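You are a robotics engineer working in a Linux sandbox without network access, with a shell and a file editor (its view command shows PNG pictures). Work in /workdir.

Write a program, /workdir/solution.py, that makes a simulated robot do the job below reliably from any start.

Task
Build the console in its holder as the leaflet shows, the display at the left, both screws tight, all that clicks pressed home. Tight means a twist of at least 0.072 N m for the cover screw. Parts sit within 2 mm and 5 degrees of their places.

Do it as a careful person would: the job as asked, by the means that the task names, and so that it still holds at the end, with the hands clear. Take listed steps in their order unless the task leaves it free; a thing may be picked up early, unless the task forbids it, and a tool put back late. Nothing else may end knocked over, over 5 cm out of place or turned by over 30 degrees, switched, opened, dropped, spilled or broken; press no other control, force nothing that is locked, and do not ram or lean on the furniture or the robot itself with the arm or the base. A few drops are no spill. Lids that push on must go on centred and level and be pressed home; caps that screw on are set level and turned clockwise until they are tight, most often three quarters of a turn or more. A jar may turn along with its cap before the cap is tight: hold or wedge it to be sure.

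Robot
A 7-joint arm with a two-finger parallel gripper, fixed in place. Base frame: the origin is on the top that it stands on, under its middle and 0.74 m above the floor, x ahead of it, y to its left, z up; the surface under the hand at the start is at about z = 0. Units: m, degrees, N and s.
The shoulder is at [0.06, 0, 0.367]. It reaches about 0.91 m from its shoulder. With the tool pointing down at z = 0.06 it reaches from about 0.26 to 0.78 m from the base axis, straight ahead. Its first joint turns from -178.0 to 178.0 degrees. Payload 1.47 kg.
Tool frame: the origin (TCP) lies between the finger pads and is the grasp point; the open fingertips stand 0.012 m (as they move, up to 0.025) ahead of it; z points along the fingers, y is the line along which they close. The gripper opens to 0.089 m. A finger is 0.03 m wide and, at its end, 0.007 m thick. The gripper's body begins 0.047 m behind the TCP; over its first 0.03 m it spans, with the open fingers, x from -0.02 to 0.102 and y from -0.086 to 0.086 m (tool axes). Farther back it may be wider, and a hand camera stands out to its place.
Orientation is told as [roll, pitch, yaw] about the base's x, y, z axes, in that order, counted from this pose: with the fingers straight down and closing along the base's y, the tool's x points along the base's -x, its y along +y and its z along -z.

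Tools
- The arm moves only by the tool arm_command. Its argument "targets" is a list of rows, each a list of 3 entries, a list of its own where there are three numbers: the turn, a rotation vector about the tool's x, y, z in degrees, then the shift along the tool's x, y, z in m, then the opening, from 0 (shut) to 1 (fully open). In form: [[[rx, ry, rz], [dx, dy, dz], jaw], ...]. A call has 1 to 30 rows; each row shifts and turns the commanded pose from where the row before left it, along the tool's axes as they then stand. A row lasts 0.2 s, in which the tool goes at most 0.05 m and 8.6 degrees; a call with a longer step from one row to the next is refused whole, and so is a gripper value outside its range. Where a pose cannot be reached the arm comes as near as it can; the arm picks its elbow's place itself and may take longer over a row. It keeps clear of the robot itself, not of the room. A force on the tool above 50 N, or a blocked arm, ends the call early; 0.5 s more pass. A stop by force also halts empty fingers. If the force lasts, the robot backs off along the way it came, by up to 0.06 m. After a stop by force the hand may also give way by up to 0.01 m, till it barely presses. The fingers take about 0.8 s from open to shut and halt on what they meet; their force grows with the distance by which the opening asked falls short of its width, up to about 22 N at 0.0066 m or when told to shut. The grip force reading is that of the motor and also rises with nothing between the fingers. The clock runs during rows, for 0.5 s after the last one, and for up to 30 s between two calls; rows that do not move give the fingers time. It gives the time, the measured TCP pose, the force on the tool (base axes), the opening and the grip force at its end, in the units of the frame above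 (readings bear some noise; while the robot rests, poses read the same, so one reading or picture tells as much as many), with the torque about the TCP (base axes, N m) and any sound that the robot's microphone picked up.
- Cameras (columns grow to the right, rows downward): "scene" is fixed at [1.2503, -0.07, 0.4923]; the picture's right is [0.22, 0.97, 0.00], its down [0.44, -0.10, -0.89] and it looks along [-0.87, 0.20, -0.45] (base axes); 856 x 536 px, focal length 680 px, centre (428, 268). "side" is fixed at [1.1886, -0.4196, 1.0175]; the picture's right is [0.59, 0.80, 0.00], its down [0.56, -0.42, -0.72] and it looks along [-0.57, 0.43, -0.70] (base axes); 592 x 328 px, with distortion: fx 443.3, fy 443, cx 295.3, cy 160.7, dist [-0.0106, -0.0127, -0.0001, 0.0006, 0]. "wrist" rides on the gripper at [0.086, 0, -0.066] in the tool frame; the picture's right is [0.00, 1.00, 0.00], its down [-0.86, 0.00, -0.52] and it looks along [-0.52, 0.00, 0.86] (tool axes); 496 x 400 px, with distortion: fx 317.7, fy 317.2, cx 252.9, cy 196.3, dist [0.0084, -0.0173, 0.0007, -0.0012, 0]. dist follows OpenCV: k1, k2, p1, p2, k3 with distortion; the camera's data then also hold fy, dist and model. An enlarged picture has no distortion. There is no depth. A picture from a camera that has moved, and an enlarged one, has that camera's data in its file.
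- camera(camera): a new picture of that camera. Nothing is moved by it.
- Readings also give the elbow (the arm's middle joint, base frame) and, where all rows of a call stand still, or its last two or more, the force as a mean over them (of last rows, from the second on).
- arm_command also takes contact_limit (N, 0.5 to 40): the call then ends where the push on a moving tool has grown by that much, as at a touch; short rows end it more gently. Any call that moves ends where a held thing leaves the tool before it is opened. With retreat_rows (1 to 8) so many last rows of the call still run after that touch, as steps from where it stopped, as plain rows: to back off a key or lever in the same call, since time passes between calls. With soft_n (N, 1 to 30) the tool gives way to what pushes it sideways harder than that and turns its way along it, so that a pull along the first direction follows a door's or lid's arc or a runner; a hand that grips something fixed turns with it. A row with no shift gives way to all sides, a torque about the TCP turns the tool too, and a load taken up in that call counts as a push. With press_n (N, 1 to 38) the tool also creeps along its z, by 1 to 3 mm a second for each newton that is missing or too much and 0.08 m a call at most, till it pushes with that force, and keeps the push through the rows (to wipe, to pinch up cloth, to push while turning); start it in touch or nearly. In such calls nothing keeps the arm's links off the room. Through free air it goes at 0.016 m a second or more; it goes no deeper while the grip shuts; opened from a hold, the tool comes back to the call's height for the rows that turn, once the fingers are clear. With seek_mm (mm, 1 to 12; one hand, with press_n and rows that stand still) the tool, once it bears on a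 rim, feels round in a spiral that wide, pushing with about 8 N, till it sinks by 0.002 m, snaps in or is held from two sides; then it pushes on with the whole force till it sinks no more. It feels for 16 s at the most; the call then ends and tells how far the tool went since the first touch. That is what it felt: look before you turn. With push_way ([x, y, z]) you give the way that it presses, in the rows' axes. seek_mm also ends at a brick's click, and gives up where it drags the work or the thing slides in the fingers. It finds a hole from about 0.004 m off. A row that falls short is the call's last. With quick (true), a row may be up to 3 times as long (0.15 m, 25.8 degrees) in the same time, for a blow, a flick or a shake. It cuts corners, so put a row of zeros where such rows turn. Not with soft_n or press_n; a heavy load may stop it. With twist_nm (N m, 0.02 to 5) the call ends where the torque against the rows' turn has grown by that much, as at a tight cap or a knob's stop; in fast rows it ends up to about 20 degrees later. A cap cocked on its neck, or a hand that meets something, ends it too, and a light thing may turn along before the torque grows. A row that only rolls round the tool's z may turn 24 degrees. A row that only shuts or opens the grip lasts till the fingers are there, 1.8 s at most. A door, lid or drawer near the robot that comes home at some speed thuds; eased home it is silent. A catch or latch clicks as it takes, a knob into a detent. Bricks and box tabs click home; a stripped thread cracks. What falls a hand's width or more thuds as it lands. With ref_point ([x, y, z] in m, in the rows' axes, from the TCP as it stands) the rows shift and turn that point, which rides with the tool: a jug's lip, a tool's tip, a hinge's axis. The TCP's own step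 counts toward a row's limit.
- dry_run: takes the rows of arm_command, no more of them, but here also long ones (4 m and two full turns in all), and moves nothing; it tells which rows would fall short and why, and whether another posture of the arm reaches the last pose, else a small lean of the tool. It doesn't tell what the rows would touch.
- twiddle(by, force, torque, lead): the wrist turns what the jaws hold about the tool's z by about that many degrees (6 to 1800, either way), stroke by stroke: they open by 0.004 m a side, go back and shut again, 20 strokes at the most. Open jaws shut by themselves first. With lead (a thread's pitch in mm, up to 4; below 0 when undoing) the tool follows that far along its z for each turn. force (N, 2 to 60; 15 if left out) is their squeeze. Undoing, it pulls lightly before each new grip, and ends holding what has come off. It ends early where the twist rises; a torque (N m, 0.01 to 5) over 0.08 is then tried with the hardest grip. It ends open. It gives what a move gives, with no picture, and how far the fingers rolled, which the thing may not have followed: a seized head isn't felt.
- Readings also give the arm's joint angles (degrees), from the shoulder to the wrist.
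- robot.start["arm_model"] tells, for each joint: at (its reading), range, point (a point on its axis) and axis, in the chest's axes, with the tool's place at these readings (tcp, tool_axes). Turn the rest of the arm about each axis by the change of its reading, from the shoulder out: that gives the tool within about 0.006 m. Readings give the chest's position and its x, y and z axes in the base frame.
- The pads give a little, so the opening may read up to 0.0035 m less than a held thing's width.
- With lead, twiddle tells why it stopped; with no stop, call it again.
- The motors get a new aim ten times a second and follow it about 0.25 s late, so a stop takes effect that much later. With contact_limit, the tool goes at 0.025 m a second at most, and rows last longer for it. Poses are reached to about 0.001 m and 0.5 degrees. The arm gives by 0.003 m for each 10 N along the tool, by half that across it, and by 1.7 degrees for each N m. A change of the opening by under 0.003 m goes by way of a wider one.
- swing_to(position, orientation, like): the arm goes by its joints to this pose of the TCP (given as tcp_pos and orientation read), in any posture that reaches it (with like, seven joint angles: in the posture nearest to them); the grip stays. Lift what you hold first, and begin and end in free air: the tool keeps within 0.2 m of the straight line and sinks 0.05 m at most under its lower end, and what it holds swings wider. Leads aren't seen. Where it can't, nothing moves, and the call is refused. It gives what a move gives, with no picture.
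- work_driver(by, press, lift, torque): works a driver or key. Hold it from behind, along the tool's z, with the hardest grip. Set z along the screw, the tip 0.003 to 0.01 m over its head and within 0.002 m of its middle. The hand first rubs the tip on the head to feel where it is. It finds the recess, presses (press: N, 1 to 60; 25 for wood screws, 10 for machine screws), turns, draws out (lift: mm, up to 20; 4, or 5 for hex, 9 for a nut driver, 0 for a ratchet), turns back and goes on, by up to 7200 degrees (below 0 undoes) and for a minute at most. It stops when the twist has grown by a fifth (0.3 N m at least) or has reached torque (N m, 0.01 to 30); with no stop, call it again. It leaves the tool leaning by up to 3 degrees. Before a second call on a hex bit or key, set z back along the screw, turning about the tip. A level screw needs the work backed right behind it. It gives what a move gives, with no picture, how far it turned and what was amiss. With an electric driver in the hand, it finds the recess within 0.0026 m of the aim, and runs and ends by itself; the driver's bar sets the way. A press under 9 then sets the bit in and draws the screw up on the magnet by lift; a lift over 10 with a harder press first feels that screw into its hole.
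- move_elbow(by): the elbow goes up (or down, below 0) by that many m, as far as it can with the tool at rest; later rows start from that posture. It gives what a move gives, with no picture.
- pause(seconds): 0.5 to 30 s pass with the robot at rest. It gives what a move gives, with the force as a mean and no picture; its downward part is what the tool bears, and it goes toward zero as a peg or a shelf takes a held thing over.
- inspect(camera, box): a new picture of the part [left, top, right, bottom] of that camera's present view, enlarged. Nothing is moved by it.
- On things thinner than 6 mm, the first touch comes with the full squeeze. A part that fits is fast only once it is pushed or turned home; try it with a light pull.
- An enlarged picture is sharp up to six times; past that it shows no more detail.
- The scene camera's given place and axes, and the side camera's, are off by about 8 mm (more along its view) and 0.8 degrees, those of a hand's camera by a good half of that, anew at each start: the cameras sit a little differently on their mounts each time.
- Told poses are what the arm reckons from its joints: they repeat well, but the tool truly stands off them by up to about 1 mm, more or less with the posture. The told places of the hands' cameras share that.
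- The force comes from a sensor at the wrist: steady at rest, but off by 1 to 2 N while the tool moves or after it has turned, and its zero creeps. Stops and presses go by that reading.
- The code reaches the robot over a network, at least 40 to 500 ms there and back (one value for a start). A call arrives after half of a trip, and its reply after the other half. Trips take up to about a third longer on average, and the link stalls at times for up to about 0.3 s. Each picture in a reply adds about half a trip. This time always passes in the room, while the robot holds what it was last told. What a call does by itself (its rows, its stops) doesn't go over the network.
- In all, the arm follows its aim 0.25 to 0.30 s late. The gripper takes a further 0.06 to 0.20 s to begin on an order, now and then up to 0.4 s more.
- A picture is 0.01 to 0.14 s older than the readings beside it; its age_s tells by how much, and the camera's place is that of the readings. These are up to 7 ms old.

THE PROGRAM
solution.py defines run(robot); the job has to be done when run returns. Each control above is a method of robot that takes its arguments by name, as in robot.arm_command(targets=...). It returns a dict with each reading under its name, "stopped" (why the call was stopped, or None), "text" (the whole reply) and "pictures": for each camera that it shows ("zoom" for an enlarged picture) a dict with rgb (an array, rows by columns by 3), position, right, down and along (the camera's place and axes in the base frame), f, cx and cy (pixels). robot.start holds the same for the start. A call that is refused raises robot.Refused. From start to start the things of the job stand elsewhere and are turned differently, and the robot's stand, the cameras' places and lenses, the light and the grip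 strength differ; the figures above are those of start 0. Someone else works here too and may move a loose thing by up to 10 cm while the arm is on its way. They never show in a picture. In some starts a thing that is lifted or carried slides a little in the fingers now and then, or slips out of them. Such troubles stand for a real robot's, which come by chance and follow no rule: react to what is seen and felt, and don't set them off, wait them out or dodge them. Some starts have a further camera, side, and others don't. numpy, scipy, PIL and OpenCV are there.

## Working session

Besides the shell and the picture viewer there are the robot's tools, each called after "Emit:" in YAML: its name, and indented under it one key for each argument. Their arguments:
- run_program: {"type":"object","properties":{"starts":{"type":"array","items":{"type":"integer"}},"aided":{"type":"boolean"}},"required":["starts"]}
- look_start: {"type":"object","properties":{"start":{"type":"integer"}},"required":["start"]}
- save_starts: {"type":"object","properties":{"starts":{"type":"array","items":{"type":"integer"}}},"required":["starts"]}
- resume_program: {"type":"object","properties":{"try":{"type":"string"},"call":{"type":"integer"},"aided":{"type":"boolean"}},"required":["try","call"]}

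Start 0 reads:
time: 0.0
tcp_pos: [0.4364, -0.1541, 0.2934]
orientation: [0.0, 0.0, -0.1]
force: [0.0, 0.0, 0.0]
wrist_torque: [0.0, 0.0, 0.0]
width: 0.0888
finger_force: 0.0
joint angles: [-48.8, -10.8, 25.4, 133.2, 5.6, 56.7, 153.3]
elbow: [0.071, 0.0212, 0.6639]
chest position: [0.0001, -0.0001, 0.367]
chest axes: [[1.0, 0.0004, 0.0], [-0.0004, 1.0, 0.0], [0.0, 0.0, 1.0]]
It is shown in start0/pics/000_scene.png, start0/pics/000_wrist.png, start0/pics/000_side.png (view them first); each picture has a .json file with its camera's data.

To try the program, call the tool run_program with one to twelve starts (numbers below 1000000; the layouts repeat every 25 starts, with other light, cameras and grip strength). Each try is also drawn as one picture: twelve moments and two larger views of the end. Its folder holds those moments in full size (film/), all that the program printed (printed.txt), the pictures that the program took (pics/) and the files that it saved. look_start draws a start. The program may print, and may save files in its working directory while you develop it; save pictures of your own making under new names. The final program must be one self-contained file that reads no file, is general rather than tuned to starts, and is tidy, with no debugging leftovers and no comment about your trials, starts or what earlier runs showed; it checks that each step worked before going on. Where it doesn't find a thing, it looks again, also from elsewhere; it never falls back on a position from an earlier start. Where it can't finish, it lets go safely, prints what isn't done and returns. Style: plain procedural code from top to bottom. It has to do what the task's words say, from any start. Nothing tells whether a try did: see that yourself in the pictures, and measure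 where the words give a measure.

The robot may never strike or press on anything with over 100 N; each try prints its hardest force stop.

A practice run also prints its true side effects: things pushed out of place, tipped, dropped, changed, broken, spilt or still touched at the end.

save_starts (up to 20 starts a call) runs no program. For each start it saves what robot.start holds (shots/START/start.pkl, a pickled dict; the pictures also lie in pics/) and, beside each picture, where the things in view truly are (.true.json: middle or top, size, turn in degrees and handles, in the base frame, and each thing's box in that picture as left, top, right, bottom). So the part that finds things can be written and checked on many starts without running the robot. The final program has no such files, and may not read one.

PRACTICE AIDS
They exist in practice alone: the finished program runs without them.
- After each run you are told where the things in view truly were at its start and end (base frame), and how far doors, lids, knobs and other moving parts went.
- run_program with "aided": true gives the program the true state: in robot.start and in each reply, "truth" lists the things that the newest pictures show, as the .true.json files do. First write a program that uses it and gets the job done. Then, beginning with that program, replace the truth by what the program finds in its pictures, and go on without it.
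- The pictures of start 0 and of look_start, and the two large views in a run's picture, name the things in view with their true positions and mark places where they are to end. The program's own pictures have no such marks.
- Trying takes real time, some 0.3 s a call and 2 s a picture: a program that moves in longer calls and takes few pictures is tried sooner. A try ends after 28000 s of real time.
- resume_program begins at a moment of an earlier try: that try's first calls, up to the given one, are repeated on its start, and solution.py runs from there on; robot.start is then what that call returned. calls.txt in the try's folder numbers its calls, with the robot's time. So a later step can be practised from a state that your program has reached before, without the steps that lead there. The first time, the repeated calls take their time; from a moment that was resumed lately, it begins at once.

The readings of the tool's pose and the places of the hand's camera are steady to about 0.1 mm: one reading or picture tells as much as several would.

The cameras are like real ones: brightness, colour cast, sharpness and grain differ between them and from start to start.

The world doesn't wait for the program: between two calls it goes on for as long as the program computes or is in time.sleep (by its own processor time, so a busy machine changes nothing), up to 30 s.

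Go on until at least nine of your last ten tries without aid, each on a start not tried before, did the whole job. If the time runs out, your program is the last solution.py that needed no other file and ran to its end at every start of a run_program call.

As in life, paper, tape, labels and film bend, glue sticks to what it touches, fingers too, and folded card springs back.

```bash
cd /workdir && ls -laR . | head -50 && cat start0/pics/*.json && nproc && free -g && python3 -c "import cv2, numpy, scipy; print(cv2.__version__, numpy.__version__, scipy.__version__)"
```

```text
.:
total 16
drwxr-xr-x  4 agent agent 4096 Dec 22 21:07 .
drwxr-xr-x 22 root  root  4096 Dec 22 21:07 ..
drwxr-xr-x  2 agent agent 4096 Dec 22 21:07 pics
drwxr-xr-x  3 agent agent 4096 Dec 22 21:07 start0

./pics:
total 8
drwxr-xr-x 2 agent agent 4096 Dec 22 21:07 .
drwxr-xr-x 4 agent agent 4096 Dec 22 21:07 ..

./start0:
total 12
drwxr-xr-x 3 agent agent 4096 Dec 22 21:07 .
drwxr-xr-x 4 agent agent 4096 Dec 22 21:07 ..
drwxr-xr-x 2 agent agent 4096 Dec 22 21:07 pics

./start0/pics:
total 1192
drwxr-xr-x 2 agent agent   4096 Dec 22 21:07 .
drwxr-xr-x 3 agent agent   4096 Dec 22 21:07 ..
-rw-r--r-- 1 agent agent    196 Jan  1  1970 000_scene.json
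-rw-r--r-- 1 agent agent 690044 Jan  1  1970 000_scene.png
-rw-r--r-- 1 agent agent    277 Jan  1  1970 000_side.json
-rw-r--r-- 1 agent agent 288763 Jan  1  1970 000_side.png
-rw-r--r-- 1 agent agent    275 Jan  1  1970 000_wrist.json
-rw-r--r-- 1 agent agent 214167 Jan  1  1970 000_wrist.png
{"position": [1.2503, -0.07, 0.4923], "right": [0.2234, 0.9747, 0.0], "down": [0.4379, -0.1004, -0.8934], "along": [-0.8708, 0.1996, -0.4492], "f": 680.5, "cx": 428.0, "cy": 268.0, "age_s": 0.073}{"position": [1.1886, -0.4196, 1.0175], "right": [0.5945, 0.8041, 0.0], "down": [0.5621, -0.4156, -0.7151], "along": [-0.575, 0.4251, -0.6991], "f": 443.3, "cx": 295.3, "cy": 160.7, "fy": 443.0, "dist": [-0.0106, -0.0127, -0.0001, 0.0006, 0], "model": "radial", "age_s": 0.074}{"position": [0.3493, -0.1561, 0.3596], "right": [0.0004, 1.0, -0.0009], "down": [0.8555, 0.0001, 0.5179], "along": [0.5179, -0.001, -0.8555], "f": 317.7, "cx": 252.9, "cy": 196.3, "fy": 317.2, "dist": [0.0084, -0.0173, 0.0007, -0.0012, 0], "model": "radial", "age_s": 0.031}2
               total        used        free      shared  buff/cache   available
Mem:               3           0           3           0           0           3
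Swap:              0           0           0
4.12.0 2.3.5 1.16.1
```

View /workdir/start0/pics/000_scene.png

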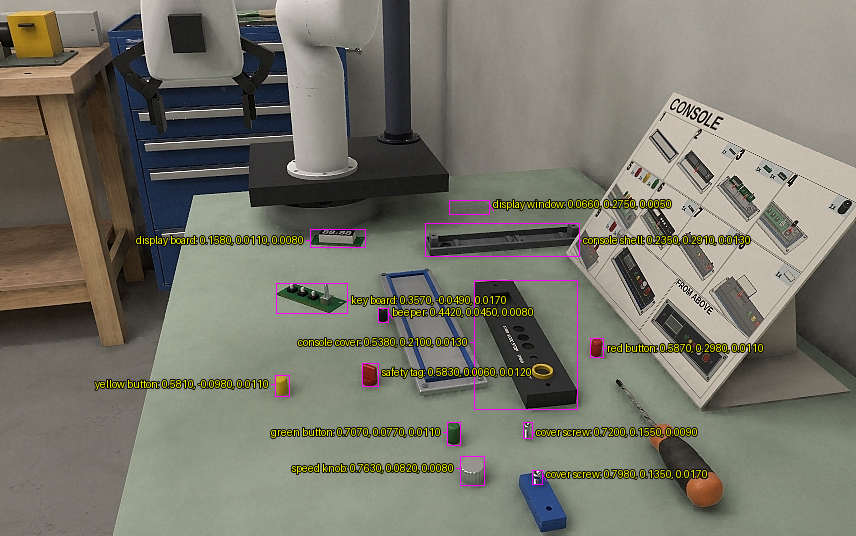

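View /workdir/start0/pics/000_wrist.png

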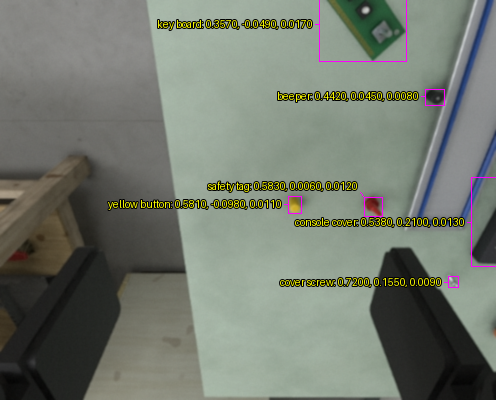

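View /workdir/start0/pics/000_side.png

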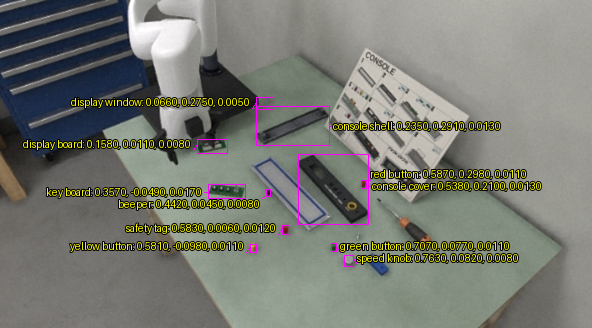

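Emit:
save_starts:
  starts: [0,1,2,3,4,5,6,7,8,9,10,11,12,13,14,15,16,17,18,19]

```text
shots/0: start.pkl, pics/000_scene.true.json, pics/000_wrist.true.json, pics/000_side.true.json
shots/1: start.pkl, pics/000_scene.true.json, pics/000_wrist.true.json, pics/000_side.true.json
shots/2: start.pkl, pics/000_scene.true.json, pics/000_wrist.true.json, pics/000_side.true.json
shots/3: start.pkl, pics/000_scene.true.json, pics/000_wrist.true.json, pics/000_side.true.json
shots/4: start.pkl, pics/000_scene.true.json, pics/000_wrist.true.json, pics/000_side.true.json
shots/5: start.pkl, pics/000_scene.true.json, pics/000_wrist.true.json, pics/000_side.true.json
shots/6: start.pkl, pics/000_scene.true.json, pics/000_wrist.true.json, pics/000_side.true.json
shots/7: start.pkl, pics/000_scene.true.json, pics/000_wrist.true.json, pics/000_side.true.json
shots/8: start.pkl, pics/000_scene.true.json, pics/000_wrist.true.json, pics/000_side.true.json
shots/9: start.pkl, pics/000_scene.true.json, pics/000_wrist.true.json, pics/000_side.true.json
shots/10: start.pkl, pics/000_scene.true.json, pics/000_wrist.true.json, pics/000_side.true.json
shots/11: start.pkl, pics/000_scene.true.json, pics/000_wrist.true.json, pics/000_side.true.json
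shots/12: start.pkl, pics/000_scene.true.json, pics/000_wrist.true.json, pics/000_side.true.json
shots/13: start.pkl, pics/000_scene.true.json, pics/000_wrist.true.json, pics/000_side.true.json
shots/14: start.pkl, pics/000_scene.true.json, pics/000_wrist.true.json, pics/000_side.true.json
shots/15: start.pkl, pics/000_scene.true.json, pics/000_wrist.true.json, pics/000_side.true.json
shots/16: start.pkl, pics/000_scene.true.json, pics/000_wrist.true.json, pics/000_side.true.json
shots/17: start.pkl, pics/000_scene.true.json, pics/000_wrist.true.json, pics/000_side.true.json
shots/18: start.pkl, pics/000_scene.true.json, pics/000_wrist.true.json, pics/000_side.true.json
shots/19: start.pkl, pics/000_scene.true.json, pics/000_wrist.true.json, pics/000_side.true.json
```

```bash
cd /workdir && ls -R shots | head -30; cat shots/0/pics/*scene*.true.json; python3 -c "
import pickle
d=pickle.load(open('shots/0/start.pkl','rb'))
for k,v in d.items():
    if k!='pictures': print(k, v)
for k,v in d['pictures'].items(): print(k,{a:(b if a!='rgb' else b.shape) for a,b in v.items()})
"
```

```text
shots:
0
1
10
11
12
13
14
15
16
17
18
19
2
3
4
5
6
7
8
9

shots/0:
pics
start.pkl

shots/0/pics:
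000_scene.json
000_scene.png
000_scene.true.json
{"time_s": 0.0, "things": [{"name": "console shell", "centre": [0.235, 0.291, 0.013], "size": [0.27, 0.052, 0.026], "yaw": -93.0, "tilt": 0, "foot_top_z": [0.0, 0.026], "box": [425, 223, 579, 256]}, {"name": "display board", "centre": [0.158, 0.011, 0.008], "size": [0.09, 0.04, 0.017], "yaw": 71.0, "tilt": 0, "foot_top_z": [0.0, 0.017], "box": [310, 229, 365, 247]}, {"name": "key board", "centre": [0.357, -0.049, 0.017], "size": [0.104, 0.04, 0.033], "yaw": 45.0, "tilt": 0, "foot_top_z": [0.0, 0.033], "box": [276, 283, 347, 313]}, {"name": "console cover", "centre": [0.538, 0.21, 0.013], "size": [0.277, 0.059, 0.025], "yaw": -4.0, "tilt": 0, "foot_top_z": [0.0, 0.025], "box": [474, 280, 577, 409]}, {"name": "green button", "centre": [0.707, 0.077, 0.011], "size": [0.014, 0.014, 0.021], "yaw": -99.0, "tilt": 0, "foot_top_z": [0.0, 0.021], "box": [447, 422, 460, 445]}, {"name": "yellow button", "centre": [0.581, -0.098, 0.011], "size": [0.014, 0.014, 0.021], "yaw": 97.0, "tilt": 0, "foot_top_z": [0.0, 0.021], "box": [275, 375, 289, 396]}, {"name": "red button", "centre": [0.587, 0.298, 0.011], "size": [0.014, 0.014, 0.021], "yaw": 78.0, "tilt": 0, "foot_top_z": [0.0, 0.021], "box": [590, 338, 603, 357]}, {"name": "cover screw", "centre": [0.798, 0.135, 0.017], "size": [0.009, 0.009, 0.018], "yaw": 0.0, "tilt": 0, "foot_top_z": [0.008, 0.026], "box": [532, 470, 542, 484]}, {"name": "cover screw", "centre": [0.72, 0.155, 0.009], "size": [0.009, 0.009, 0.018], "yaw": -165.0, "tilt": 0, "foot_top_z": [0.0, 0.018], "box": [523, 422, 532, 438]}, {"name": "beeper", "centre": [0.442, 0.045, 0.008], "size": [0.013, 0.013, 0.016], "yaw": -129.0, "tilt": 0, "foot_top_z": [0.0, 0.016], "box": [378, 308, 388, 322]}, {"name": "display window",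 "centre": [0.066, 0.275, 0.005], "size": [0.072, 0.034, 0.01], "yaw": -83.0, "tilt": 0, "foot_top_z": [0.0, 0.01], "box": [449, 200, 489, 214]}, {"name": "speed knob", "centre": [0.763, 0.082, 0.008], "size": [0.024, 0.024, 0.016], "yaw": 44.0, "tilt": 0, "foot_top_z": [0.0, 0.016], "box": [460, 456, 484, 485]}, {"name": "safety tag", "centre": [0.583, 0.006, 0.012], "size": [0.019, 0.018, 0.024], "yaw": 49.0, "tilt": 0, "foot_top_z": [0.0, 0.024], "box": [362, 363, 378, 386]}]}stopped None
text time: 0.0
tcp_pos: [0.4364, -0.1541, 0.2934]
orientation: [0.0, 0.0, -0.1]
force: [0.0, 0.0, 0.0]
wrist_torque: [0.0, 0.0, 0.0]
width: 0.0888
finger_force: 0.0
joint angles: [-48.8, -10.8, 25.4, 133.2, 5.6, 56.7, 153.3]
elbow: [0.071, 0.0212, 0.6639]
chest position: [0.0001, -0.0001, 0.367]
chest axes: [[1.0, 0.0004, 0.0], [-0.0004, 1.0, 0.0], [0.0, 0.0, 1.0]]
time 0.0
tcp_pos [0.4364, -0.1541, 0.2934]
orientation [0.0, 0.0, -0.1]
force [0.0, 0.0, 0.0]
wrist_torque [0.0, 0.0, 0.0]
width 0.0888
finger_force 0.0
joint angles [-48.8, -10.8, 25.4, 133.2, 5.6, 56.7, 153.3]
elbow [0.071, 0.0212, 0.6639]
chest position [0.0001, -0.0001, 0.367]
chest axes [[1.0, 0.0004, 0.0], [-0.0004, 1.0, 0.0], [0.0, 0.0, 1.0]]
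arm_model {'at': [-48.76, -10.81, 25.43, 133.18, 5.56, 56.69, 153.29], 'range': [[-175.0, 175.0], [-116.0, 118.0], [-175.0, 175.0], [-3.0, 181.0], [-175.0, 175.0], [-95.0, 178.0], [-175.0, 175.0]], 'point': [[0.06, 0.0, 0.0], [0.06, 0.0, 0.0], [0.0238, 0.0413, 0.2878], [0.0714, 0.0212, 0.2967], [0.3682, -0.1202, 0.1733], [0.3682, -0.1202, 0.1733], [0.4362, -0.1544, 0.0763]], 'axis': [[0.0, 0.0, 1.0], [0.7519, 0.6592, 0.0], [-0.1237, 0.1411, 0.9822], [0.401, 0.9125, -0.0806], [0.7465, -0.3765, -0.5487], [0.4506, 0.8927, 0.0005], [0.0007, 0.0002, -1.0]], 'slides': [False, False, False, False, False, False, False], 'tcp': [0.4363, -0.1544, -0.0735], 'tool_axes': [[-1.0, 0.0013, -0.0007], [0.0013, 1.0, 0.0002], [0.0007, 0.0002, -1.0]]}
scene {'position': array([ 1.2503, -0.07  ,  0.4923]), 'right': array([0.2234, 0.9747, 0.    ]), 'down': array([ 0.4379, -0.1004, -0.8934]), 'along': array([-0.8708,  0.1996, -0.4492]), 'f': 680.5, 'cx': 428.0, 'cy': 268.0, 'age_s': 0.073, 'rgb': (536, 856, 3)}
wrist {'position': array([ 0.3493, -0.1561,  0.3596]), 'right': array([ 4.e-04,  1.e+00, -9.e-04]), 'down': array([8.555e-01, 1.000e-04, 5.179e-01]), 'along': array([ 0.5179, -0.001 , -0.8555]), 'f': 317.7, 'cx': 252.9, 'cy': 196.3, 'fy': 317.2, 'dist': array([ 0.0084, -0.0173,  0.0007, -0.0012,  0.    ]), 'model': 'radial', 'age_s': 0.031, 'rgb': (400, 496, 3)}
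side {'position': array([ 1.1886, -0.4196,  1.0175]), 'right': array([0.5945, 0.8041, 0.    ]), 'down': array([ 0.5621, -0.4156, -0.7151]), 'along': array([-0.575 ,  0.4251, -0.6991]), 'f': 443.3, 'cx': 295.3, 'cy': 160.7, 'fy': 443.0, 'dist': array([-0.0106, -0.0127, -0.0001,  0.0006,  0.    ]), 'model': 'radial', 'age_s': 0.074, 'rgb': (328, 592, 3)}
```

Emit:
save_starts:
  starts: [20,21,22,23,24,25,26,27,28,29,30,31,32,33,34,35,36,37,38,39]

```text
shots/20: start.pkl, pics/000_scene.true.json, pics/000_wrist.true.json, pics/000_side.true.json
shots/21: start.pkl, pics/000_scene.true.json, pics/000_wrist.true.json, pics/000_side.true.json
shots/22: start.pkl, pics/000_scene.true.json, pics/000_wrist.true.json, pics/000_side.true.json
shots/23: start.pkl, pics/000_scene.true.json, pics/000_wrist.true.json, pics/000_side.true.json
shots/24: start.pkl, pics/000_scene.true.json, pics/000_wrist.true.json, pics/000_side.true.json
shots/25: start.pkl, pics/000_scene.true.json, pics/000_wrist.true.json, pics/000_side.true.json
shots/26: start.pkl, pics/000_scene.true.json, pics/000_wrist.true.json, pics/000_side.true.json
shots/27: start.pkl, pics/000_scene.true.json, pics/000_wrist.true.json, pics/000_side.true.json
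shots/28: start.pkl, pics/000_scene.true.json, pics/000_wrist.true.json, pics/000_side.true.json
shots/29: start.pkl, pics/000_scene.true.json, pics/000_wrist.true.json, pics/000_side.true.json
shots/30: start.pkl, pics/000_scene.true.json, pics/000_wrist.true.json, pics/000_side.true.json
shots/31: start.pkl, pics/000_scene.true.json, pics/000_wrist.true.json, pics/000_side.true.json
shots/32: start.pkl, pics/000_scene.true.json, pics/000_wrist.true.json, pics/000_side.true.json
shots/33: start.pkl, pics/000_scene.true.json, pics/000_wrist.true.json, pics/000_side.true.json
shots/34: start.pkl, pics/000_scene.true.json, pics/000_wrist.true.json, pics/000_side.true.json
shots/35: start.pkl, pics/000_scene.true.json, pics/000_wrist.true.json, pics/000_side.true.json
shots/36: start.pkl, pics/000_scene.true.json, pics/000_wrist.true.json, pics/000_side.true.json
shots/37: start.pkl, pics/000_scene.true.json, pics/000_wrist.true.json, pics/000_side.true.json
shots/38: start.pkl, pics/000_scene.true.json, pics/000_wrist.true.json, pics/000_side.true.json
shots/39: start.pkl, pics/000_scene.true.json, pics/000_wrist.true.json, pics/000_side.true.json
```

```bash
cd /workdir && mkdir -p dev view && cat > dev/montage.py <<'E'
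import sys, cv2, numpy as np
def montage(files, cols, scale=1.0, labels=None):
    ims=[cv2.imread(f) if isinstance(f,str) else f for f in files]
    ims=[cv2.resize(i,None,fx=scale,fy=scale,interpolation=cv2.INTER_AREA if scale<1 else cv2.INTER_CUBIC) for i in ims]
    h=max(i.shape[0] for i in ims); w=max(i.shape[1] for i in ims)
    rows=(len(ims)+cols-1)//cols
    out=np.zeros((rows*h,cols*w,3),np.uint8)
    for k,i in enumerate(ims):
        r,c=divmod(k,cols)
        out[r*h:r*h+i.shape[0],c*w:c*w+i.shape[1]]=i
        lab=labels[k] if labels else (files[k][-28:] if isinstance(files[k],str) else str(k))
        cv2.putText(out,lab,(c*w+3,r*h+14),cv2.FONT_HERSHEY_SIMPLEX,0.45,(0,255,255),1,cv2.LINE_AA)
    return out
if __name__=='__main__':
    cv2.imwrite(sys.argv[1],montage(sys.argv[4:],int(sys.argv[2]),float(sys.argv[3])))
E
python3 dev/montage.py view/m1.jpg 2 1 shots/{1,2,3,4,5,6}/pics/000_scene.png
python3 - <<'E'
import json,pickle,numpy as np
for s in range(25):
    d=pickle.load(open(f'/workdir/shots/{s}/start.pkl','rb'))
    t=json.load(open(f'/workdir/shots/{s}/pics/000_scene.true.json'))['things']
    print(s,d['tcp_pos'],d['chest position'],d['pictures']['scene']['position'],d['pictures']['scene']['rgb'].shape,d['pictures']['wrist']['rgb'].shape,d['pictures']['wrist']['f'],list(d['pictures']),len(t))
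    print('   ',' '.join(f"{x['name'].split()[0][:3]+x['name'].split()[-1][:3]}({x['centre'][0]:.2f},{x['centre'][1]:.2f},{x['yaw']:.0f})" for x in t))
E
```

```text
0 [0.4364, -0.1541, 0.2934] [0.0001, -0.0001, 0.367] [ 1.2503 -0.07    0.4923] (536, 856, 3) (400, 496, 3) 317.7 ['scene', 'wrist', 'side'] 13
    conshe(0.23,0.29,-93) disboa(0.16,0.01,71) keyboa(0.36,-0.05,45) concov(0.54,0.21,-4) grebut(0.71,0.08,-99) yelbut(0.58,-0.10,97) redbut(0.59,0.30,78) covscr(0.80,0.14,0) covscr(0.72,0.15,-165) beebee(0.44,0.04,-129) diswin(0.07,0.28,-83) spekno(0.76,0.08,44) saftag(0.58,0.01,49)
1 [0.2803, 0.3144, 0.3388] [-0.0002, 0.0002, 0.3671] [0.7329 1.171  0.464 ] (536, 856, 3) (400, 496, 3) 317.7 ['scene', 'wrist', 'side'] 13
    conshe(0.11,0.30,101) disboa(0.44,0.34,-134) keyboa(0.30,0.17,58) concov(0.13,0.62,86) grebut(0.41,0.48,49) yelbut(0.25,0.69,-171) redbut(0.22,0.71,-10) covscr(0.29,0.73,-163) covscr(0.25,0.64,-27) beebee(0.44,0.08,-166) diswin(0.24,0.06,85) spekno(0.34,0.48,-134) saftag(0.20,0.56,-104)
2 [0.4369, 0.3069, 0.3155] [0.0001, 0.0, 0.3671] [ 1.1066 -0.1897  0.4898] (536, 856, 3) (400, 496, 3) 317.7 ['scene', 'wrist', 'side'] 15
    conshe(0.20,0.43,5) disboa(0.35,0.05,-173) keyboa(0.24,0.34,-170) concov(0.63,0.37,-1) grebut(0.43,0.33,-152) yelbut(0.64,0.28,26) redbut(0.72,0.22,-97) covscr(0.75,0.28,0) covscr(0.65,0.22,-17) beebee(0.31,0.17,121) diswin(-0.01,0.28,55) spekno(0.52,0.13,-89) saftag(0.71,0.17,-43) conlea(0.40,0.59,0) croscr(0.71,0.45,-179)
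3 [0.4595, -0.1837, 0.2904] [0.0, -0.0, 0.3671] [ 0.4621 -1.0125  0.3493] (536, 856, 3) (400, 496, 3) 317.7 ['scene', 'wrist', 'side'] 14
    conshe(0.43,0.06,-177) disboa(0.25,-0.01,176) keyboa(0.35,-0.24,177) concov(0.72,-0.20,-45) grebut(0.47,-0.26,-110) yelbut(0.59,-0.04,-164) redbut(0.39,-0.15,33) covscr(0.59,-0.29,1) covscr(0.63,-0.32,44) beebee(0.32,0.19,-77) diswin(0.26,0.23,-126) spekno(0.67,-0.03,-2) saftag(0.54,-0.31,-91) croscr(0.80,-0.16,137)
4 [0.234, -0.325, 0.2821] [-0.0001, 0.0, 0.3669] [0.1843 0.6511 0.3956] (536, 856, 3) (400, 496, 3) 317.7 ['scene', 'wrist', 'side'] 15
    conshe(0.47,-0.38,128) disboa(0.60,-0.01,110) keyboa(0.80,-0.29,102) concov(0.26,-0.05,131) grebut(0.39,0.08,-153) yelbut(0.41,-0.18,17) redbut(0.31,0.12,56) covscr(0.30,0.09,173) covscr(0.34,0.18,145) beebee(0.67,-0.45,24) diswin(0.61,-0.32,-171) spekno(0.49,0.04,-144) saftag(0.52,0.14,132) conlea(0.19,-0.35,133) croscr(0.19,-0.14,-40)
5 [0.4532, 0.1386, 0.303] [0.0, 0.0001, 0.3669] [1.0899 0.4792 0.5125] (536, 856, 3) (400, 496, 3) 317.7 ['scene', 'wrist', 'side'] 13
    conshe(0.63,-0.32,-175) disboa(0.77,-0.01,-109) keyboa(0.77,-0.13,176) concov(0.28,-0.25,180) grebut(0.53,-0.25,8) yelbut(0.41,-0.30,96) redbut(0.57,-0.24,162) covscr(0.22,-0.15,-51) covscr(0.33,-0.09,168) beebee(0.56,0.00,82) diswin(0.87,-0.06,82) spekno(0.40,-0.00,120) saftag(0.45,-0.25,139)
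6 [0.3835, -0.3247, 0.3293] [-0.0001, 0.0, 0.3669] [ 0.8234 -0.8422  0.3249] (536, 856, 3) (400, 496, 3) 317.7 ['scene', 'wrist', 'side'] 13
    conshe(0.50,0.11,-49) disboa(0.37,0.09,-148) keyboa(0.32,-0.14,52) concov(0.66,-0.17,-46) grebut(0.52,-0.01,104) yelbut(0.62,-0.37,89) redbut(0.64,-0.01,169) covscr(0.59,-0.39,-158) covscr(0.47,-0.39,-86) beebee(0.33,0.19,140) diswin(0.20,0.03,5) spekno(0.61,-0.27,-59) saftag(0.38,-0.18,-33)
7 [0.3004, 0.2359, 0.2626] [0.0, -0.0, 0.3669] [ 1.1184 -0.4468  0.3993] (536, 856, 3) (400, 496, 3) 317.7 ['scene', 'wrist', 'side'] 14
    conshe(0.17,0.37,168) disboa(0.27,0.04,-119) keyboa(0.43,0.10,22) concov(0.70,0.33,2) grebut(0.55,0.12,30) yelbut(0.66,0.23,-129) redbut(0.45,0.35,-124) covscr(0.73,0.20,58) covscr(0.67,0.19,-115) beebee(0.26,0.12,78) diswin(0.14,0.25,-137) spekno(0.67,0.12,-22) saftag(0.77,0.20,-158) conlea(0.40,0.55,4)
8 [0.5317, -0.0566, 0.2541] [-0.0, -0.0001, 0.3668] [0.6485 0.9253 0.3172] (536, 856, 3) (400, 496, 3) 317.7 ['scene', 'wrist', 'side'] 14
    conshe(0.68,0.17,48) disboa(0.60,0.26,-58) keyboa(0.59,0.43,-94) concov(0.41,-0.11,41) grebut(0.26,0.04,-87) yelbut(0.20,-0.06,-148) redbut(0.55,0.07,143) covscr(0.22,-0.08,94) beebee(0.69,0.30,130) diswin(0.41,0.34,58) spekno(0.41,0.24,4) saftag(0.46,0.22,58) conlea(0.68,-0.14,-135) croscr(0.42,-0.21,46)
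9 [0.5297, -0.0688, 0.2576] [-0.0002, 0.0, 0.367] [ 0.6711 -0.9197  0.4047] (536, 856, 3) (400, 496, 3) 317.7 ['scene', 'wrist', 'side'] 15
    conshe(0.50,0.09,-44) disboa(0.32,-0.15,100) keyboa(0.22,0.04,-1) concov(0.70,-0.19,-44) grebut(0.60,-0.29,-48) yelbut(0.66,-0.25,-152) redbut(0.56,-0.10,150) covscr(0.73,-0.33,-45) covscr(0.75,-0.35,-45) beebee(0.24,0.23,-138) diswin(0.28,0.18,179) spekno(0.52,-0.05,-156) saftag(0.51,-0.27,34) conlea(0.65,0.18,-42) croscr(0.81,-0.14,156)
10 [0.4552, -0.0846, 0.2751] [0.0001, 0.0001, 0.3669] [1.0761 0.5231 0.4448] (536, 856, 3) (400, 496, 3) 317.7 ['scene', 'wrist', 'side'] 14
    conshe(0.75,-0.19,-13) disboa(0.57,0.07,1) keyboa(0.69,-0.03,-174) concov(0.21,-0.21,177) grebut(0.14,-0.08,-94) yelbut(0.27,0.02,-33) redbut(0.46,-0.23,107) covscr(0.23,-0.13,-9) covscr(0.07,-0.14,180) beebee(0.75,-0.08,143) diswin(0.85,-0.05,-134) spekno(0.47,-0.30,-63) saftag(0.45,-0.01,-94) conlea(0.45,-0.46,-179)
11 [0.4555, 0.0816, 0.3475] [-0.0, 0.0002, 0.3669] [-0.1397  0.6198  0.3973] (536, 856, 3) (400, 496, 3) 317.7 ['scene', 'wrist', 'side'] 13
    conshe(0.71,-0.25,-178) disboa(0.74,-0.06,-86) keyboa(0.79,0.11,168) concov(0.28,-0.15,179) grebut(0.51,-0.26,-158) yelbut(0.54,0.03,166) redbut(0.30,0.03,102) covscr(0.29,0.11,-169) covscr(0.23,-0.06,161) beebee(0.46,0.06,-20) diswin(0.82,-0.08,126) spekno(0.54,-0.18,128) saftag(0.48,-0.15,-116)
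12 [0.146, 0.4212, 0.2824] [0.0, 0.0, 0.367] [ 0.9807 -0.3618  0.3181] (536, 856, 3) (400, 496, 3) 317.7 ['scene', 'wrist', 'side'] 14
    conshe(0.27,0.41,1) disboa(0.31,0.08,-65) keyboa(-0.03,0.26,-104) concov(0.59,0.38,3) grebut(0.67,0.21,-65) yelbut(0.48,0.09,-32) redbut(0.49,0.17,-150) covscr(0.53,0.14,84) covscr(0.62,0.15,-4) beebee(0.12,0.35,32) diswin(0.20,0.28,-102) spekno(0.44,0.13,-131) saftag(0.61,0.21,-148) conlea(0.35,0.61,1)
13 [0.4602, 0.0512, 0.2734] [0.0002, 0.0, 0.3671] [1.1296 0.3551 0.448 ] (536, 856, 3) (400, 496, 3) 317.7 ['scene', 'wrist', 'side'] 12
    conshe(0.54,-0.08,153) disboa(0.82,-0.05,164) keyboa(0.60,-0.35,-127) concov(0.32,-0.30,172) grebut(0.16,-0.20,140) yelbut(0.22,-0.15,-176) redbut(0.29,-0.17,-30) covscr(0.26,-0.07,-166) beebee(0.81,-0.17,48) diswin(0.74,-0.35,-37) spekno(0.43,-0.40,-100) saftag(0.28,-0.10,60)
14 [0.4557, -0.0834, 0.3246] [0.0001, 0.0, 0.3671] [1.1372 0.4379 0.4867] (536, 856, 3) (400, 496, 3) 317.7 ['scene', 'wrist', 'side'] 14
    conshe(0.66,-0.18,-6) disboa(0.69,0.02,106) keyboa(0.77,-0.09,166) concov(0.30,-0.18,176) grebut(0.33,0.05,45) yelbut(0.48,0.07,-74) redbut(0.42,0.05,-28) covscr(0.23,-0.02,-134) beebee(0.58,0.03,76) diswin(0.81,0.10,102) spekno(0.41,0.10,-81) saftag(0.30,0.00,-161) conlea(0.47,-0.41,178) croscr(0.28,-0.26,-2)
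15 [0.3283, -0.2127, 0.3217] [0.0, -0.0001, 0.367] [1.3016 0.2564 0.4476] (536, 856, 3) (400, 496, 3) 317.7 ['scene', 'wrist', 'side'] 15
    conshe(0.66,-0.23,-177) disboa(0.52,0.09,-68) keyboa(0.70,-0.13,-178) concov(0.28,-0.22,179) grebut(0.25,-0.15,97) yelbut(0.35,-0.28,-7) redbut(0.50,-0.02,-24) covscr(0.15,-0.14,180) covscr(0.12,-0.14,180) beebee(0.64,-0.30,-107) diswin(0.80,-0.33,-82) spekno(0.59,-0.16,-96) saftag(0.46,-0.01,-171) croscr(0.22,-0.29,2) conlea(0.50,-0.46,179)
16 [0.4627, -0.0185, 0.3213] [0.0002, -0.0001, 0.3671] [1.051  0.5448 0.387 ] (536, 856, 3) (400, 496, 3) 317.7 ['scene', 'wrist', 'side'] 14
    conshe(0.51,-0.24,-179) disboa(0.79,0.03,-156) keyboa(0.76,-0.21,-38) concov(0.29,-0.16,179) grebut(0.27,0.07,149) yelbut(0.31,0.04,-39) redbut(0.28,-0.04,-31) covscr(0.22,-0.03,106) covscr(0.21,-0.07,161) beebee(0.54,-0.16,-125) diswin(0.64,0.09,-111) spekno(0.43,0.05,-171) saftag(0.29,-0.08,-70) croscr(0.25,-0.25,-2)
17 [0.4543, -0.0891, 0.2675] [-0.0001, 0.0, 0.367] [1.3035 0.1311 0.3861] (536, 856, 3) (400, 496, 3) 317.7 ['scene', 'wrist', 'side'] 13
    conshe(0.64,-0.32,168) disboa(0.50,0.06,-123) keyboa(0.49,-0.07,4) concov(0.18,-0.27,180) grebut(0.28,-0.06,99) yelbut(0.15,-0.20,11) redbut(0.35,-0.07,90) covscr(0.12,-0.19,92) covscr(0.20,-0.21,180) beebee(0.59,-0.18,69) diswin(0.84,-0.11,124) spekno(0.17,-0.14,-87) saftag(0.40,-0.34,122)
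18 [0.4889, -0.166, 0.26] [0.0001, -0.0, 0.3672] [1.3157 0.2281 0.3684] (536, 856, 3) (400, 496, 3) 317.7 ['scene', 'wrist', 'side'] 14
    conshe(0.77,-0.23,-179) disboa(0.53,0.11,180) keyboa(0.75,-0.07,-156) concov(0.29,-0.22,-177) grebut(0.45,-0.03,-104) yelbut(0.21,-0.09,134) redbut(0.27,-0.14,-133) covscr(0.29,-0.05,-131) beebee(0.52,-0.28,154) diswin(0.86,-0.02,-126) spekno(0.36,0.01,-55) saftag(0.51,0.04,57) conlea(0.49,-0.45,-180) croscr(0.19,-0.30,1)
19 [0.4293, 0.3173, 0.3154] [0.0001, -0.0001, 0.3669] [ 1.1312 -0.1914  0.3716] (536, 856, 3) (400, 496, 3) 317.7 ['scene', 'wrist', 'side'] 14
    conshe(0.25,0.34,31) disboa(0.24,0.09,-169) keyboa(0.21,0.00,178) concov(0.62,0.32,-2) grebut(0.63,0.09,44) yelbut(0.67,0.17,-15) redbut(0.70,0.21,-169) covscr(0.75,0.12,156) covscr(0.71,0.15,-125) beebee(0.03,0.33,67) diswin(0.48,0.05,-98) spekno(0.43,0.32,92) saftag(0.45,0.27,134) conlea(0.48,0.56,3)
20 [0.3656, 0.1405, 0.3226] [0.0001, 0.0001, 0.3671] [1.2252 0.2681 0.4583] (536, 856, 3) (400, 496, 3) 317.7 ['scene', 'wrist', 'side'] 12
    conshe(0.62,-0.24,-160) disboa(0.71,0.07,-101) keyboa(0.49,0.01,-6) concov(0.26,-0.22,-178) grebut(0.36,-0.03,-8) yelbut(0.30,0.09,138) redbut(0.41,-0.29,152) covscr(0.20,-0.11,-11) beebee(0.79,-0.07,5) diswin(0.72,-0.05,-8) spekno(0.28,0.14,-133) saftag(0.26,-0.06,148)
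21 [0.4625, -0.0213, 0.3239] [-0.0, 0.0, 0.3669] [1.0276 0.5192 0.4953] (536, 856, 3) (400, 496, 3) 317.7 ['scene', 'wrist', 'side'] 13
    conshe(0.70,-0.36,-12) disboa(0.79,-0.14,-18) keyboa(0.60,-0.08,-166) concov(0.24,-0.32,178) grebut(0.22,-0.20,67) yelbut(0.44,-0.05,93) redbut(0.48,-0.09,-61) covscr(0.23,-0.14,-53) covscr(0.14,-0.17,2) beebee(0.69,-0.09,82) diswin(0.71,-0.24,103) spekno(0.29,-0.10,83) saftag(0.49,-0.28,-22)
22 [0.4579, 0.068, 0.3259] [0.0, -0.0001, 0.3671] [1.2268 0.4164 0.4252] (536, 856, 3) (400, 496, 3) 317.7 ['scene', 'wrist', 'side'] 13
    conshe(0.64,-0.26,169) disboa(0.53,0.05,81) keyboa(0.75,-0.13,103) concov(0.29,-0.22,179) grebut(0.39,0.03,169) yelbut(0.46,0.02,-99) redbut(0.45,-0.04,169) covscr(0.30,-0.07,103) covscr(0.36,-0.02,120) beebee(0.83,-0.22,-37) diswin(0.81,-0.31,-95) spekno(0.47,-0.24,-5) saftag(0.27,0.14,-132)
23 [0.4638, 0.1018, 0.303] [0.0, 0.0001, 0.367] [1.1486 0.4414 0.3964] (536, 856, 3) (400, 496, 3) 317.7 ['scene', 'wrist', 'side'] 13
    conshe(0.66,-0.31,175) disboa(0.84,-0.12,-101) keyboa(0.54,0.01,73) concov(0.24,-0.27,-176) grebut(0.30,-0.13,-39) yelbut(0.20,-0.02,86) redbut(0.33,-0.03,98) covscr(0.15,-0.18,180) covscr(0.18,-0.10,-48) beebee(0.45,-0.25,-163) diswin(0.77,-0.13,65) spekno(0.45,-0.07,-104) saftag(0.21,-0.20,-34)
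24 [0.3854, 0.1597, 0.3298] [-0.0001, -0.0, 0.3668] [ 0.8695 -0.8999  0.3916] (536, 856, 3) (400, 496, 3) 317.7 ['scene', 'wrist', 'side'] 13
    conshe(0.38,0.28,-43) disboa(0.30,0.05,132) keyboa(0.21,-0.07,-50) concov(0.69,-0.17,-50) grebut(0.46,-0.24,2) yelbut(0.63,-0.22,40) redbut(0.67,-0.30,84) covscr(0.61,-0.41,-99) covscr(0.75,-0.35,-45) beebee(0.23,0.15,-87) diswin(0.30,0.20,-45) spekno(0.53,-0.31,45) saftag(0.61,-0.27,171)
```

View /workdir/view/m1.jpg

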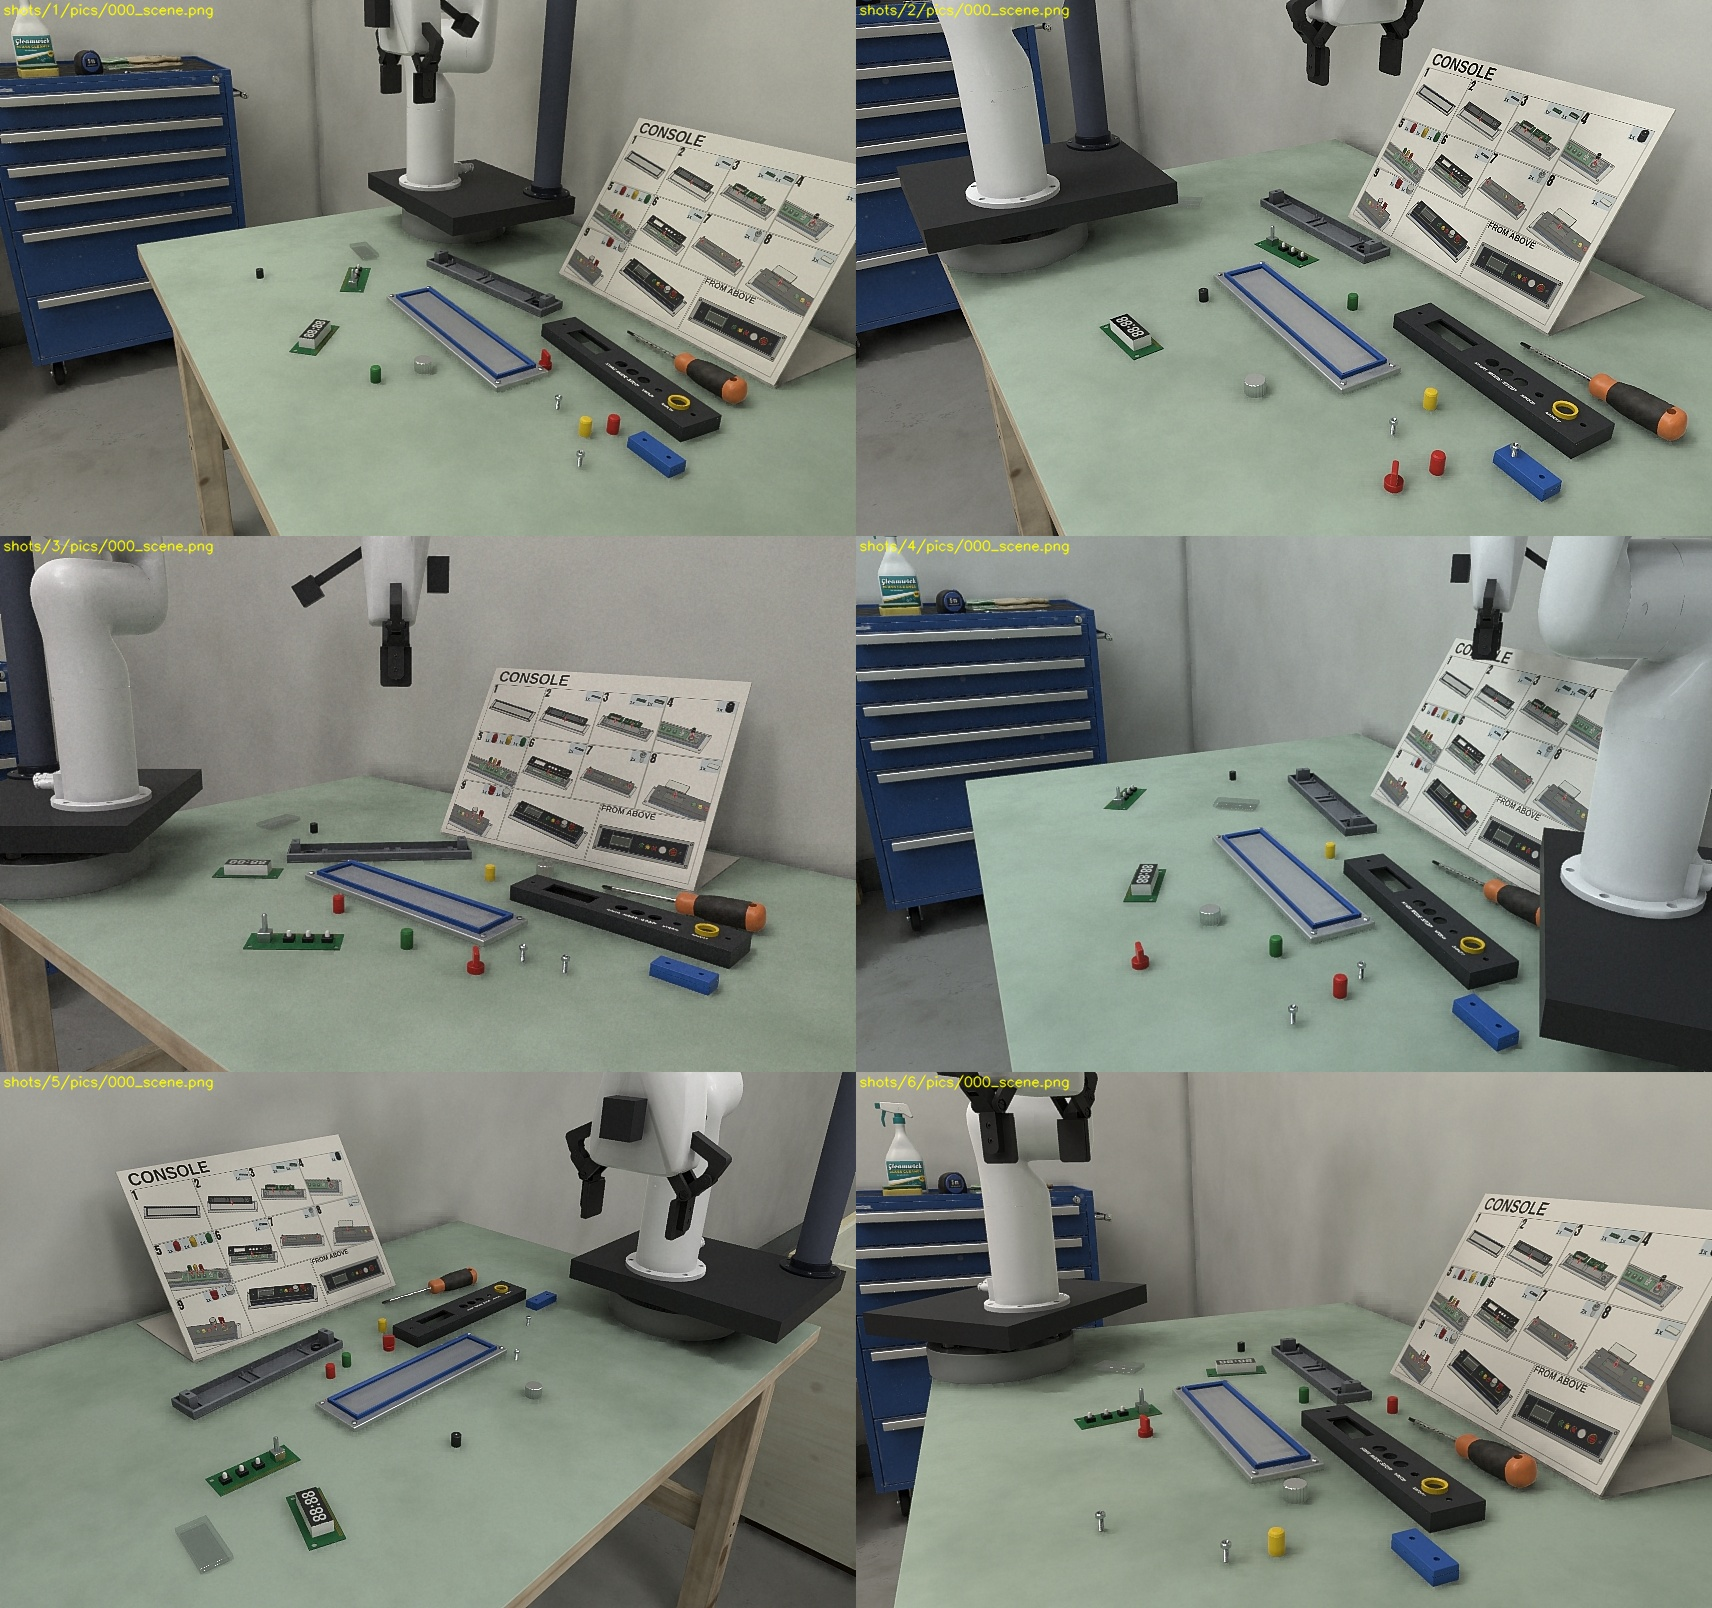

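```bash
cd /workdir && cat > solution.py <<'E'
import numpy as np, cv2
def run(robot):
    boxes={'all':[430,120,760,370],'s1':[478,145,550,200],'s2':[535,148,607,205],'s3':[592,150,668,212],'s4':[652,155,745,222],'s5':[462,192,535,252],'s6':[518,197,590,255],'s7':[575,203,655,265],'s8':[638,212,728,288],'s9':[442,240,520,305],'s10':[500,248,600,325],'s11':[585,262,710,342]}
    for k,b in boxes.items():
        r=robot.inspect(camera='scene',box=b)
        p=r['pictures']['zoom']
        print(k,p['rgb'].shape,{a:v for a,v in p.items() if a!='rgb'}, r['text'])
        cv2.imwrite(f'leaf_{k}.png',p['rgb'][:,:,::-1])
    print(robot.start.get('truth'))
    print([x for x in dir(robot)])
E
```

```text
(no output)
```

Emit:
run_program:
  starts: [3]
  aided: true

```text
start 3: the program ran to its end; ended at 6 s after 12 calls; force stops 0; side effects: none; picture: runs/003_start3/film.png
truly, at the start (base frame, m): console shell middle [0.435, 0.062, 0.013], turned -177.0 degrees; display board middle [0.254, -0.014, 0.008], turned 176.0 degrees; key board middle [0.348, -0.24, 0.017], turned 177.0 degrees; console cover middle [0.722, -0.197, 0.013], turned -45.0 degrees; green button middle [0.471, -0.256, 0.011], turned -110.0 degrees; yellow button middle [0.587, -0.045, 0.011], turned -164.0 degrees; red button middle [0.39, -0.155, 0.011], turned 33.0 degrees; cover screw middle [0.591, -0.292, 0.009], turned 1.0 degrees; cover screw middle [0.629, -0.319, 0.009], turned 44.0 degrees; beeper middle [0.323, 0.187, 0.008], turned -77.0 degrees; display window middle [0.258, 0.234, 0.005], turned -126.0 degrees; speed knob middle [0.666, -0.027, 0.008], turned -2.0 degrees; safety tag middle [0.539, -0.313, 0.012], turned -91.0 degrees; cross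 screwdriver middle [0.803, -0.158, 0.015], turned 137.0 degrees
truly, at the end (base frame, m): console shell middle [0.435, 0.062, 0.013], turned -177.0 degrees; display board middle [0.254, -0.014, 0.008], turned 176.0 degrees; key board middle [0.348, -0.24, 0.017], turned 177.0 degrees; console cover middle [0.722, -0.197, 0.013], turned -45.0 degrees; green button middle [0.471, -0.256, 0.011], turned -110.0 degrees; yellow button middle [0.587, -0.045, 0.011], turned -164.0 degrees; red button middle [0.39, -0.155, 0.011], turned 33.0 degrees; cover screw middle [0.591, -0.292, 0.009], turned 1.0 degrees; cover screw middle [0.629, -0.319, 0.009], turned 44.0 degrees; beeper middle [0.323, 0.187, 0.008], turned -77.0 degrees; display window middle [0.258, 0.234, 0.005], turned -126.0 degrees; speed knob middle [0.666, -0.027, 0.008], turned -2.0 degrees; safety tag middle [0.539, -0.313, 0.012], turned -91.0 degrees; cross screwdriver middle [0.803, -0.158, 0.015], turned 137.0 degrees
ts own
[{'name': 'console shell', 'centre': [0.435, 0.062, 0.013], 'size': [0.27, 0.052, 0.026], 'yaw': -177.0, 'tilt': 0, 'foot_top_z': [0.0, 0.026]}, {'name': 'display board', 'centre': [0.254, -0.014, 0.008], 'size': [0.09, 0.04, 0.017], 'yaw': 176.0, 'tilt': 0, 'foot_top_z': [0.0, 0.017]}, {'name': 'key board', 'centre': [0.348, -0.24, 0.017], 'size': [0.104, 0.04, 0.033], 'yaw': 177.0, 'tilt': 0, 'foot_top_z': [0.0, 0.033]}, {'name': 'console cover', 'centre': [0.722, -0.197, 0.013], 'size': [0.277, 0.059, 0.025], 'yaw': -45.0, 'tilt': 0, 'foot_top_z': [0.0, 0.025]}, {'name': 'green button', 'centre': [0.471, -0.256, 0.011], 'size': [0.014, 0.014, 0.021], 'yaw': -110.0, 'tilt': 0, 'foot_top_z': [0.0, 0.021]}, {'name': 'yellow button', 'centre': [0.587, -0.045, 0.011], 'size':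 [0.014, 0.014, 0.021], 'yaw': -164.0, 'tilt': 0, 'foot_top_z': [0.0, 0.021]}, {'name': 'red button', 'centre': [0.39, -0.155, 0.011], 'size': [0.014, 0.014, 0.021], 'yaw': 33.0, 'tilt': 0, 'foot_top_z': [0.0, 0.021]}, {'name': 'cover screw', 'centre': [0.591, -0.292, 0.009], 'size': [0.009, 0.009, 0.018], 'yaw': 1.0, 'tilt': 0, 'foot_top_z': [0.0, 0.018]}, {'name': 'cover screw', 'centre': [0.629, -0.319, 0.009], 'size': [0.009, 0.009, 0.018], 'yaw': 44.0, 'tilt': 0, 'foot_top_z': [0.0, 0.018]}, {'name': 'beeper', 'centre': [0.323, 0.187, 0.008], 'size': [0.013, 0.013, 0.016], 'yaw': -77.0, 'tilt': 0, 'foot_top_z': [0.0, 0.016]}, {'name': 'display window', 'centre': [0.258, 0.234, 0.005], 'size': [0.072, 0.034, 0.01], 'yaw': -126.0, 'tilt': 0, 'foot_top_z': [0.0, 0.01]}, {'name': 'speed knob', 'centre': [0.666, -0.027, 0.008], 'size': [0.024, 0.024, 0.016], 'yaw': -2.0, 'tilt': 0, 'foot_top_z': [0.0, 0.016]}, {'name': 'safety tag', 'centre': [0.539, -0.313, 0.012], 'size': [0.019, 0.018, 0.024], 'yaw': -91.0, 'tilt': 0, 'foot_top_z': [0.0, 0.024]}, {'name': 'cross screwdriver', 'centre': [0.803, -0.158, 0.015], 'size': [0.204, 0.034, 0.031], 'yaw': 137.0, 'tilt': 0, 'foot_top_z': [0.0, 0.031], 'handles': [[0.845, -0.197, 0.015]]}]
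['Refused', '__class__', '__delattr__', '__dict__', '__dir__', '__doc__', '__eq__', '__firstlineno__', '__format__', '__ge__', '__getattr__', '__getattribute__', '__getstate__', '__gt__', '__hash__', '__init__', '__init_subclass__', '__le__', '__lt__', '__module__', '__ne__', '__new__', '__reduce__', '__reduce_ex__', '__repr__', '__setattr__', '__sizeof__', '__static_attributes__', '__str__', '__subclasshook__', '__weakref__', '_answer', '_n', 'start']
```

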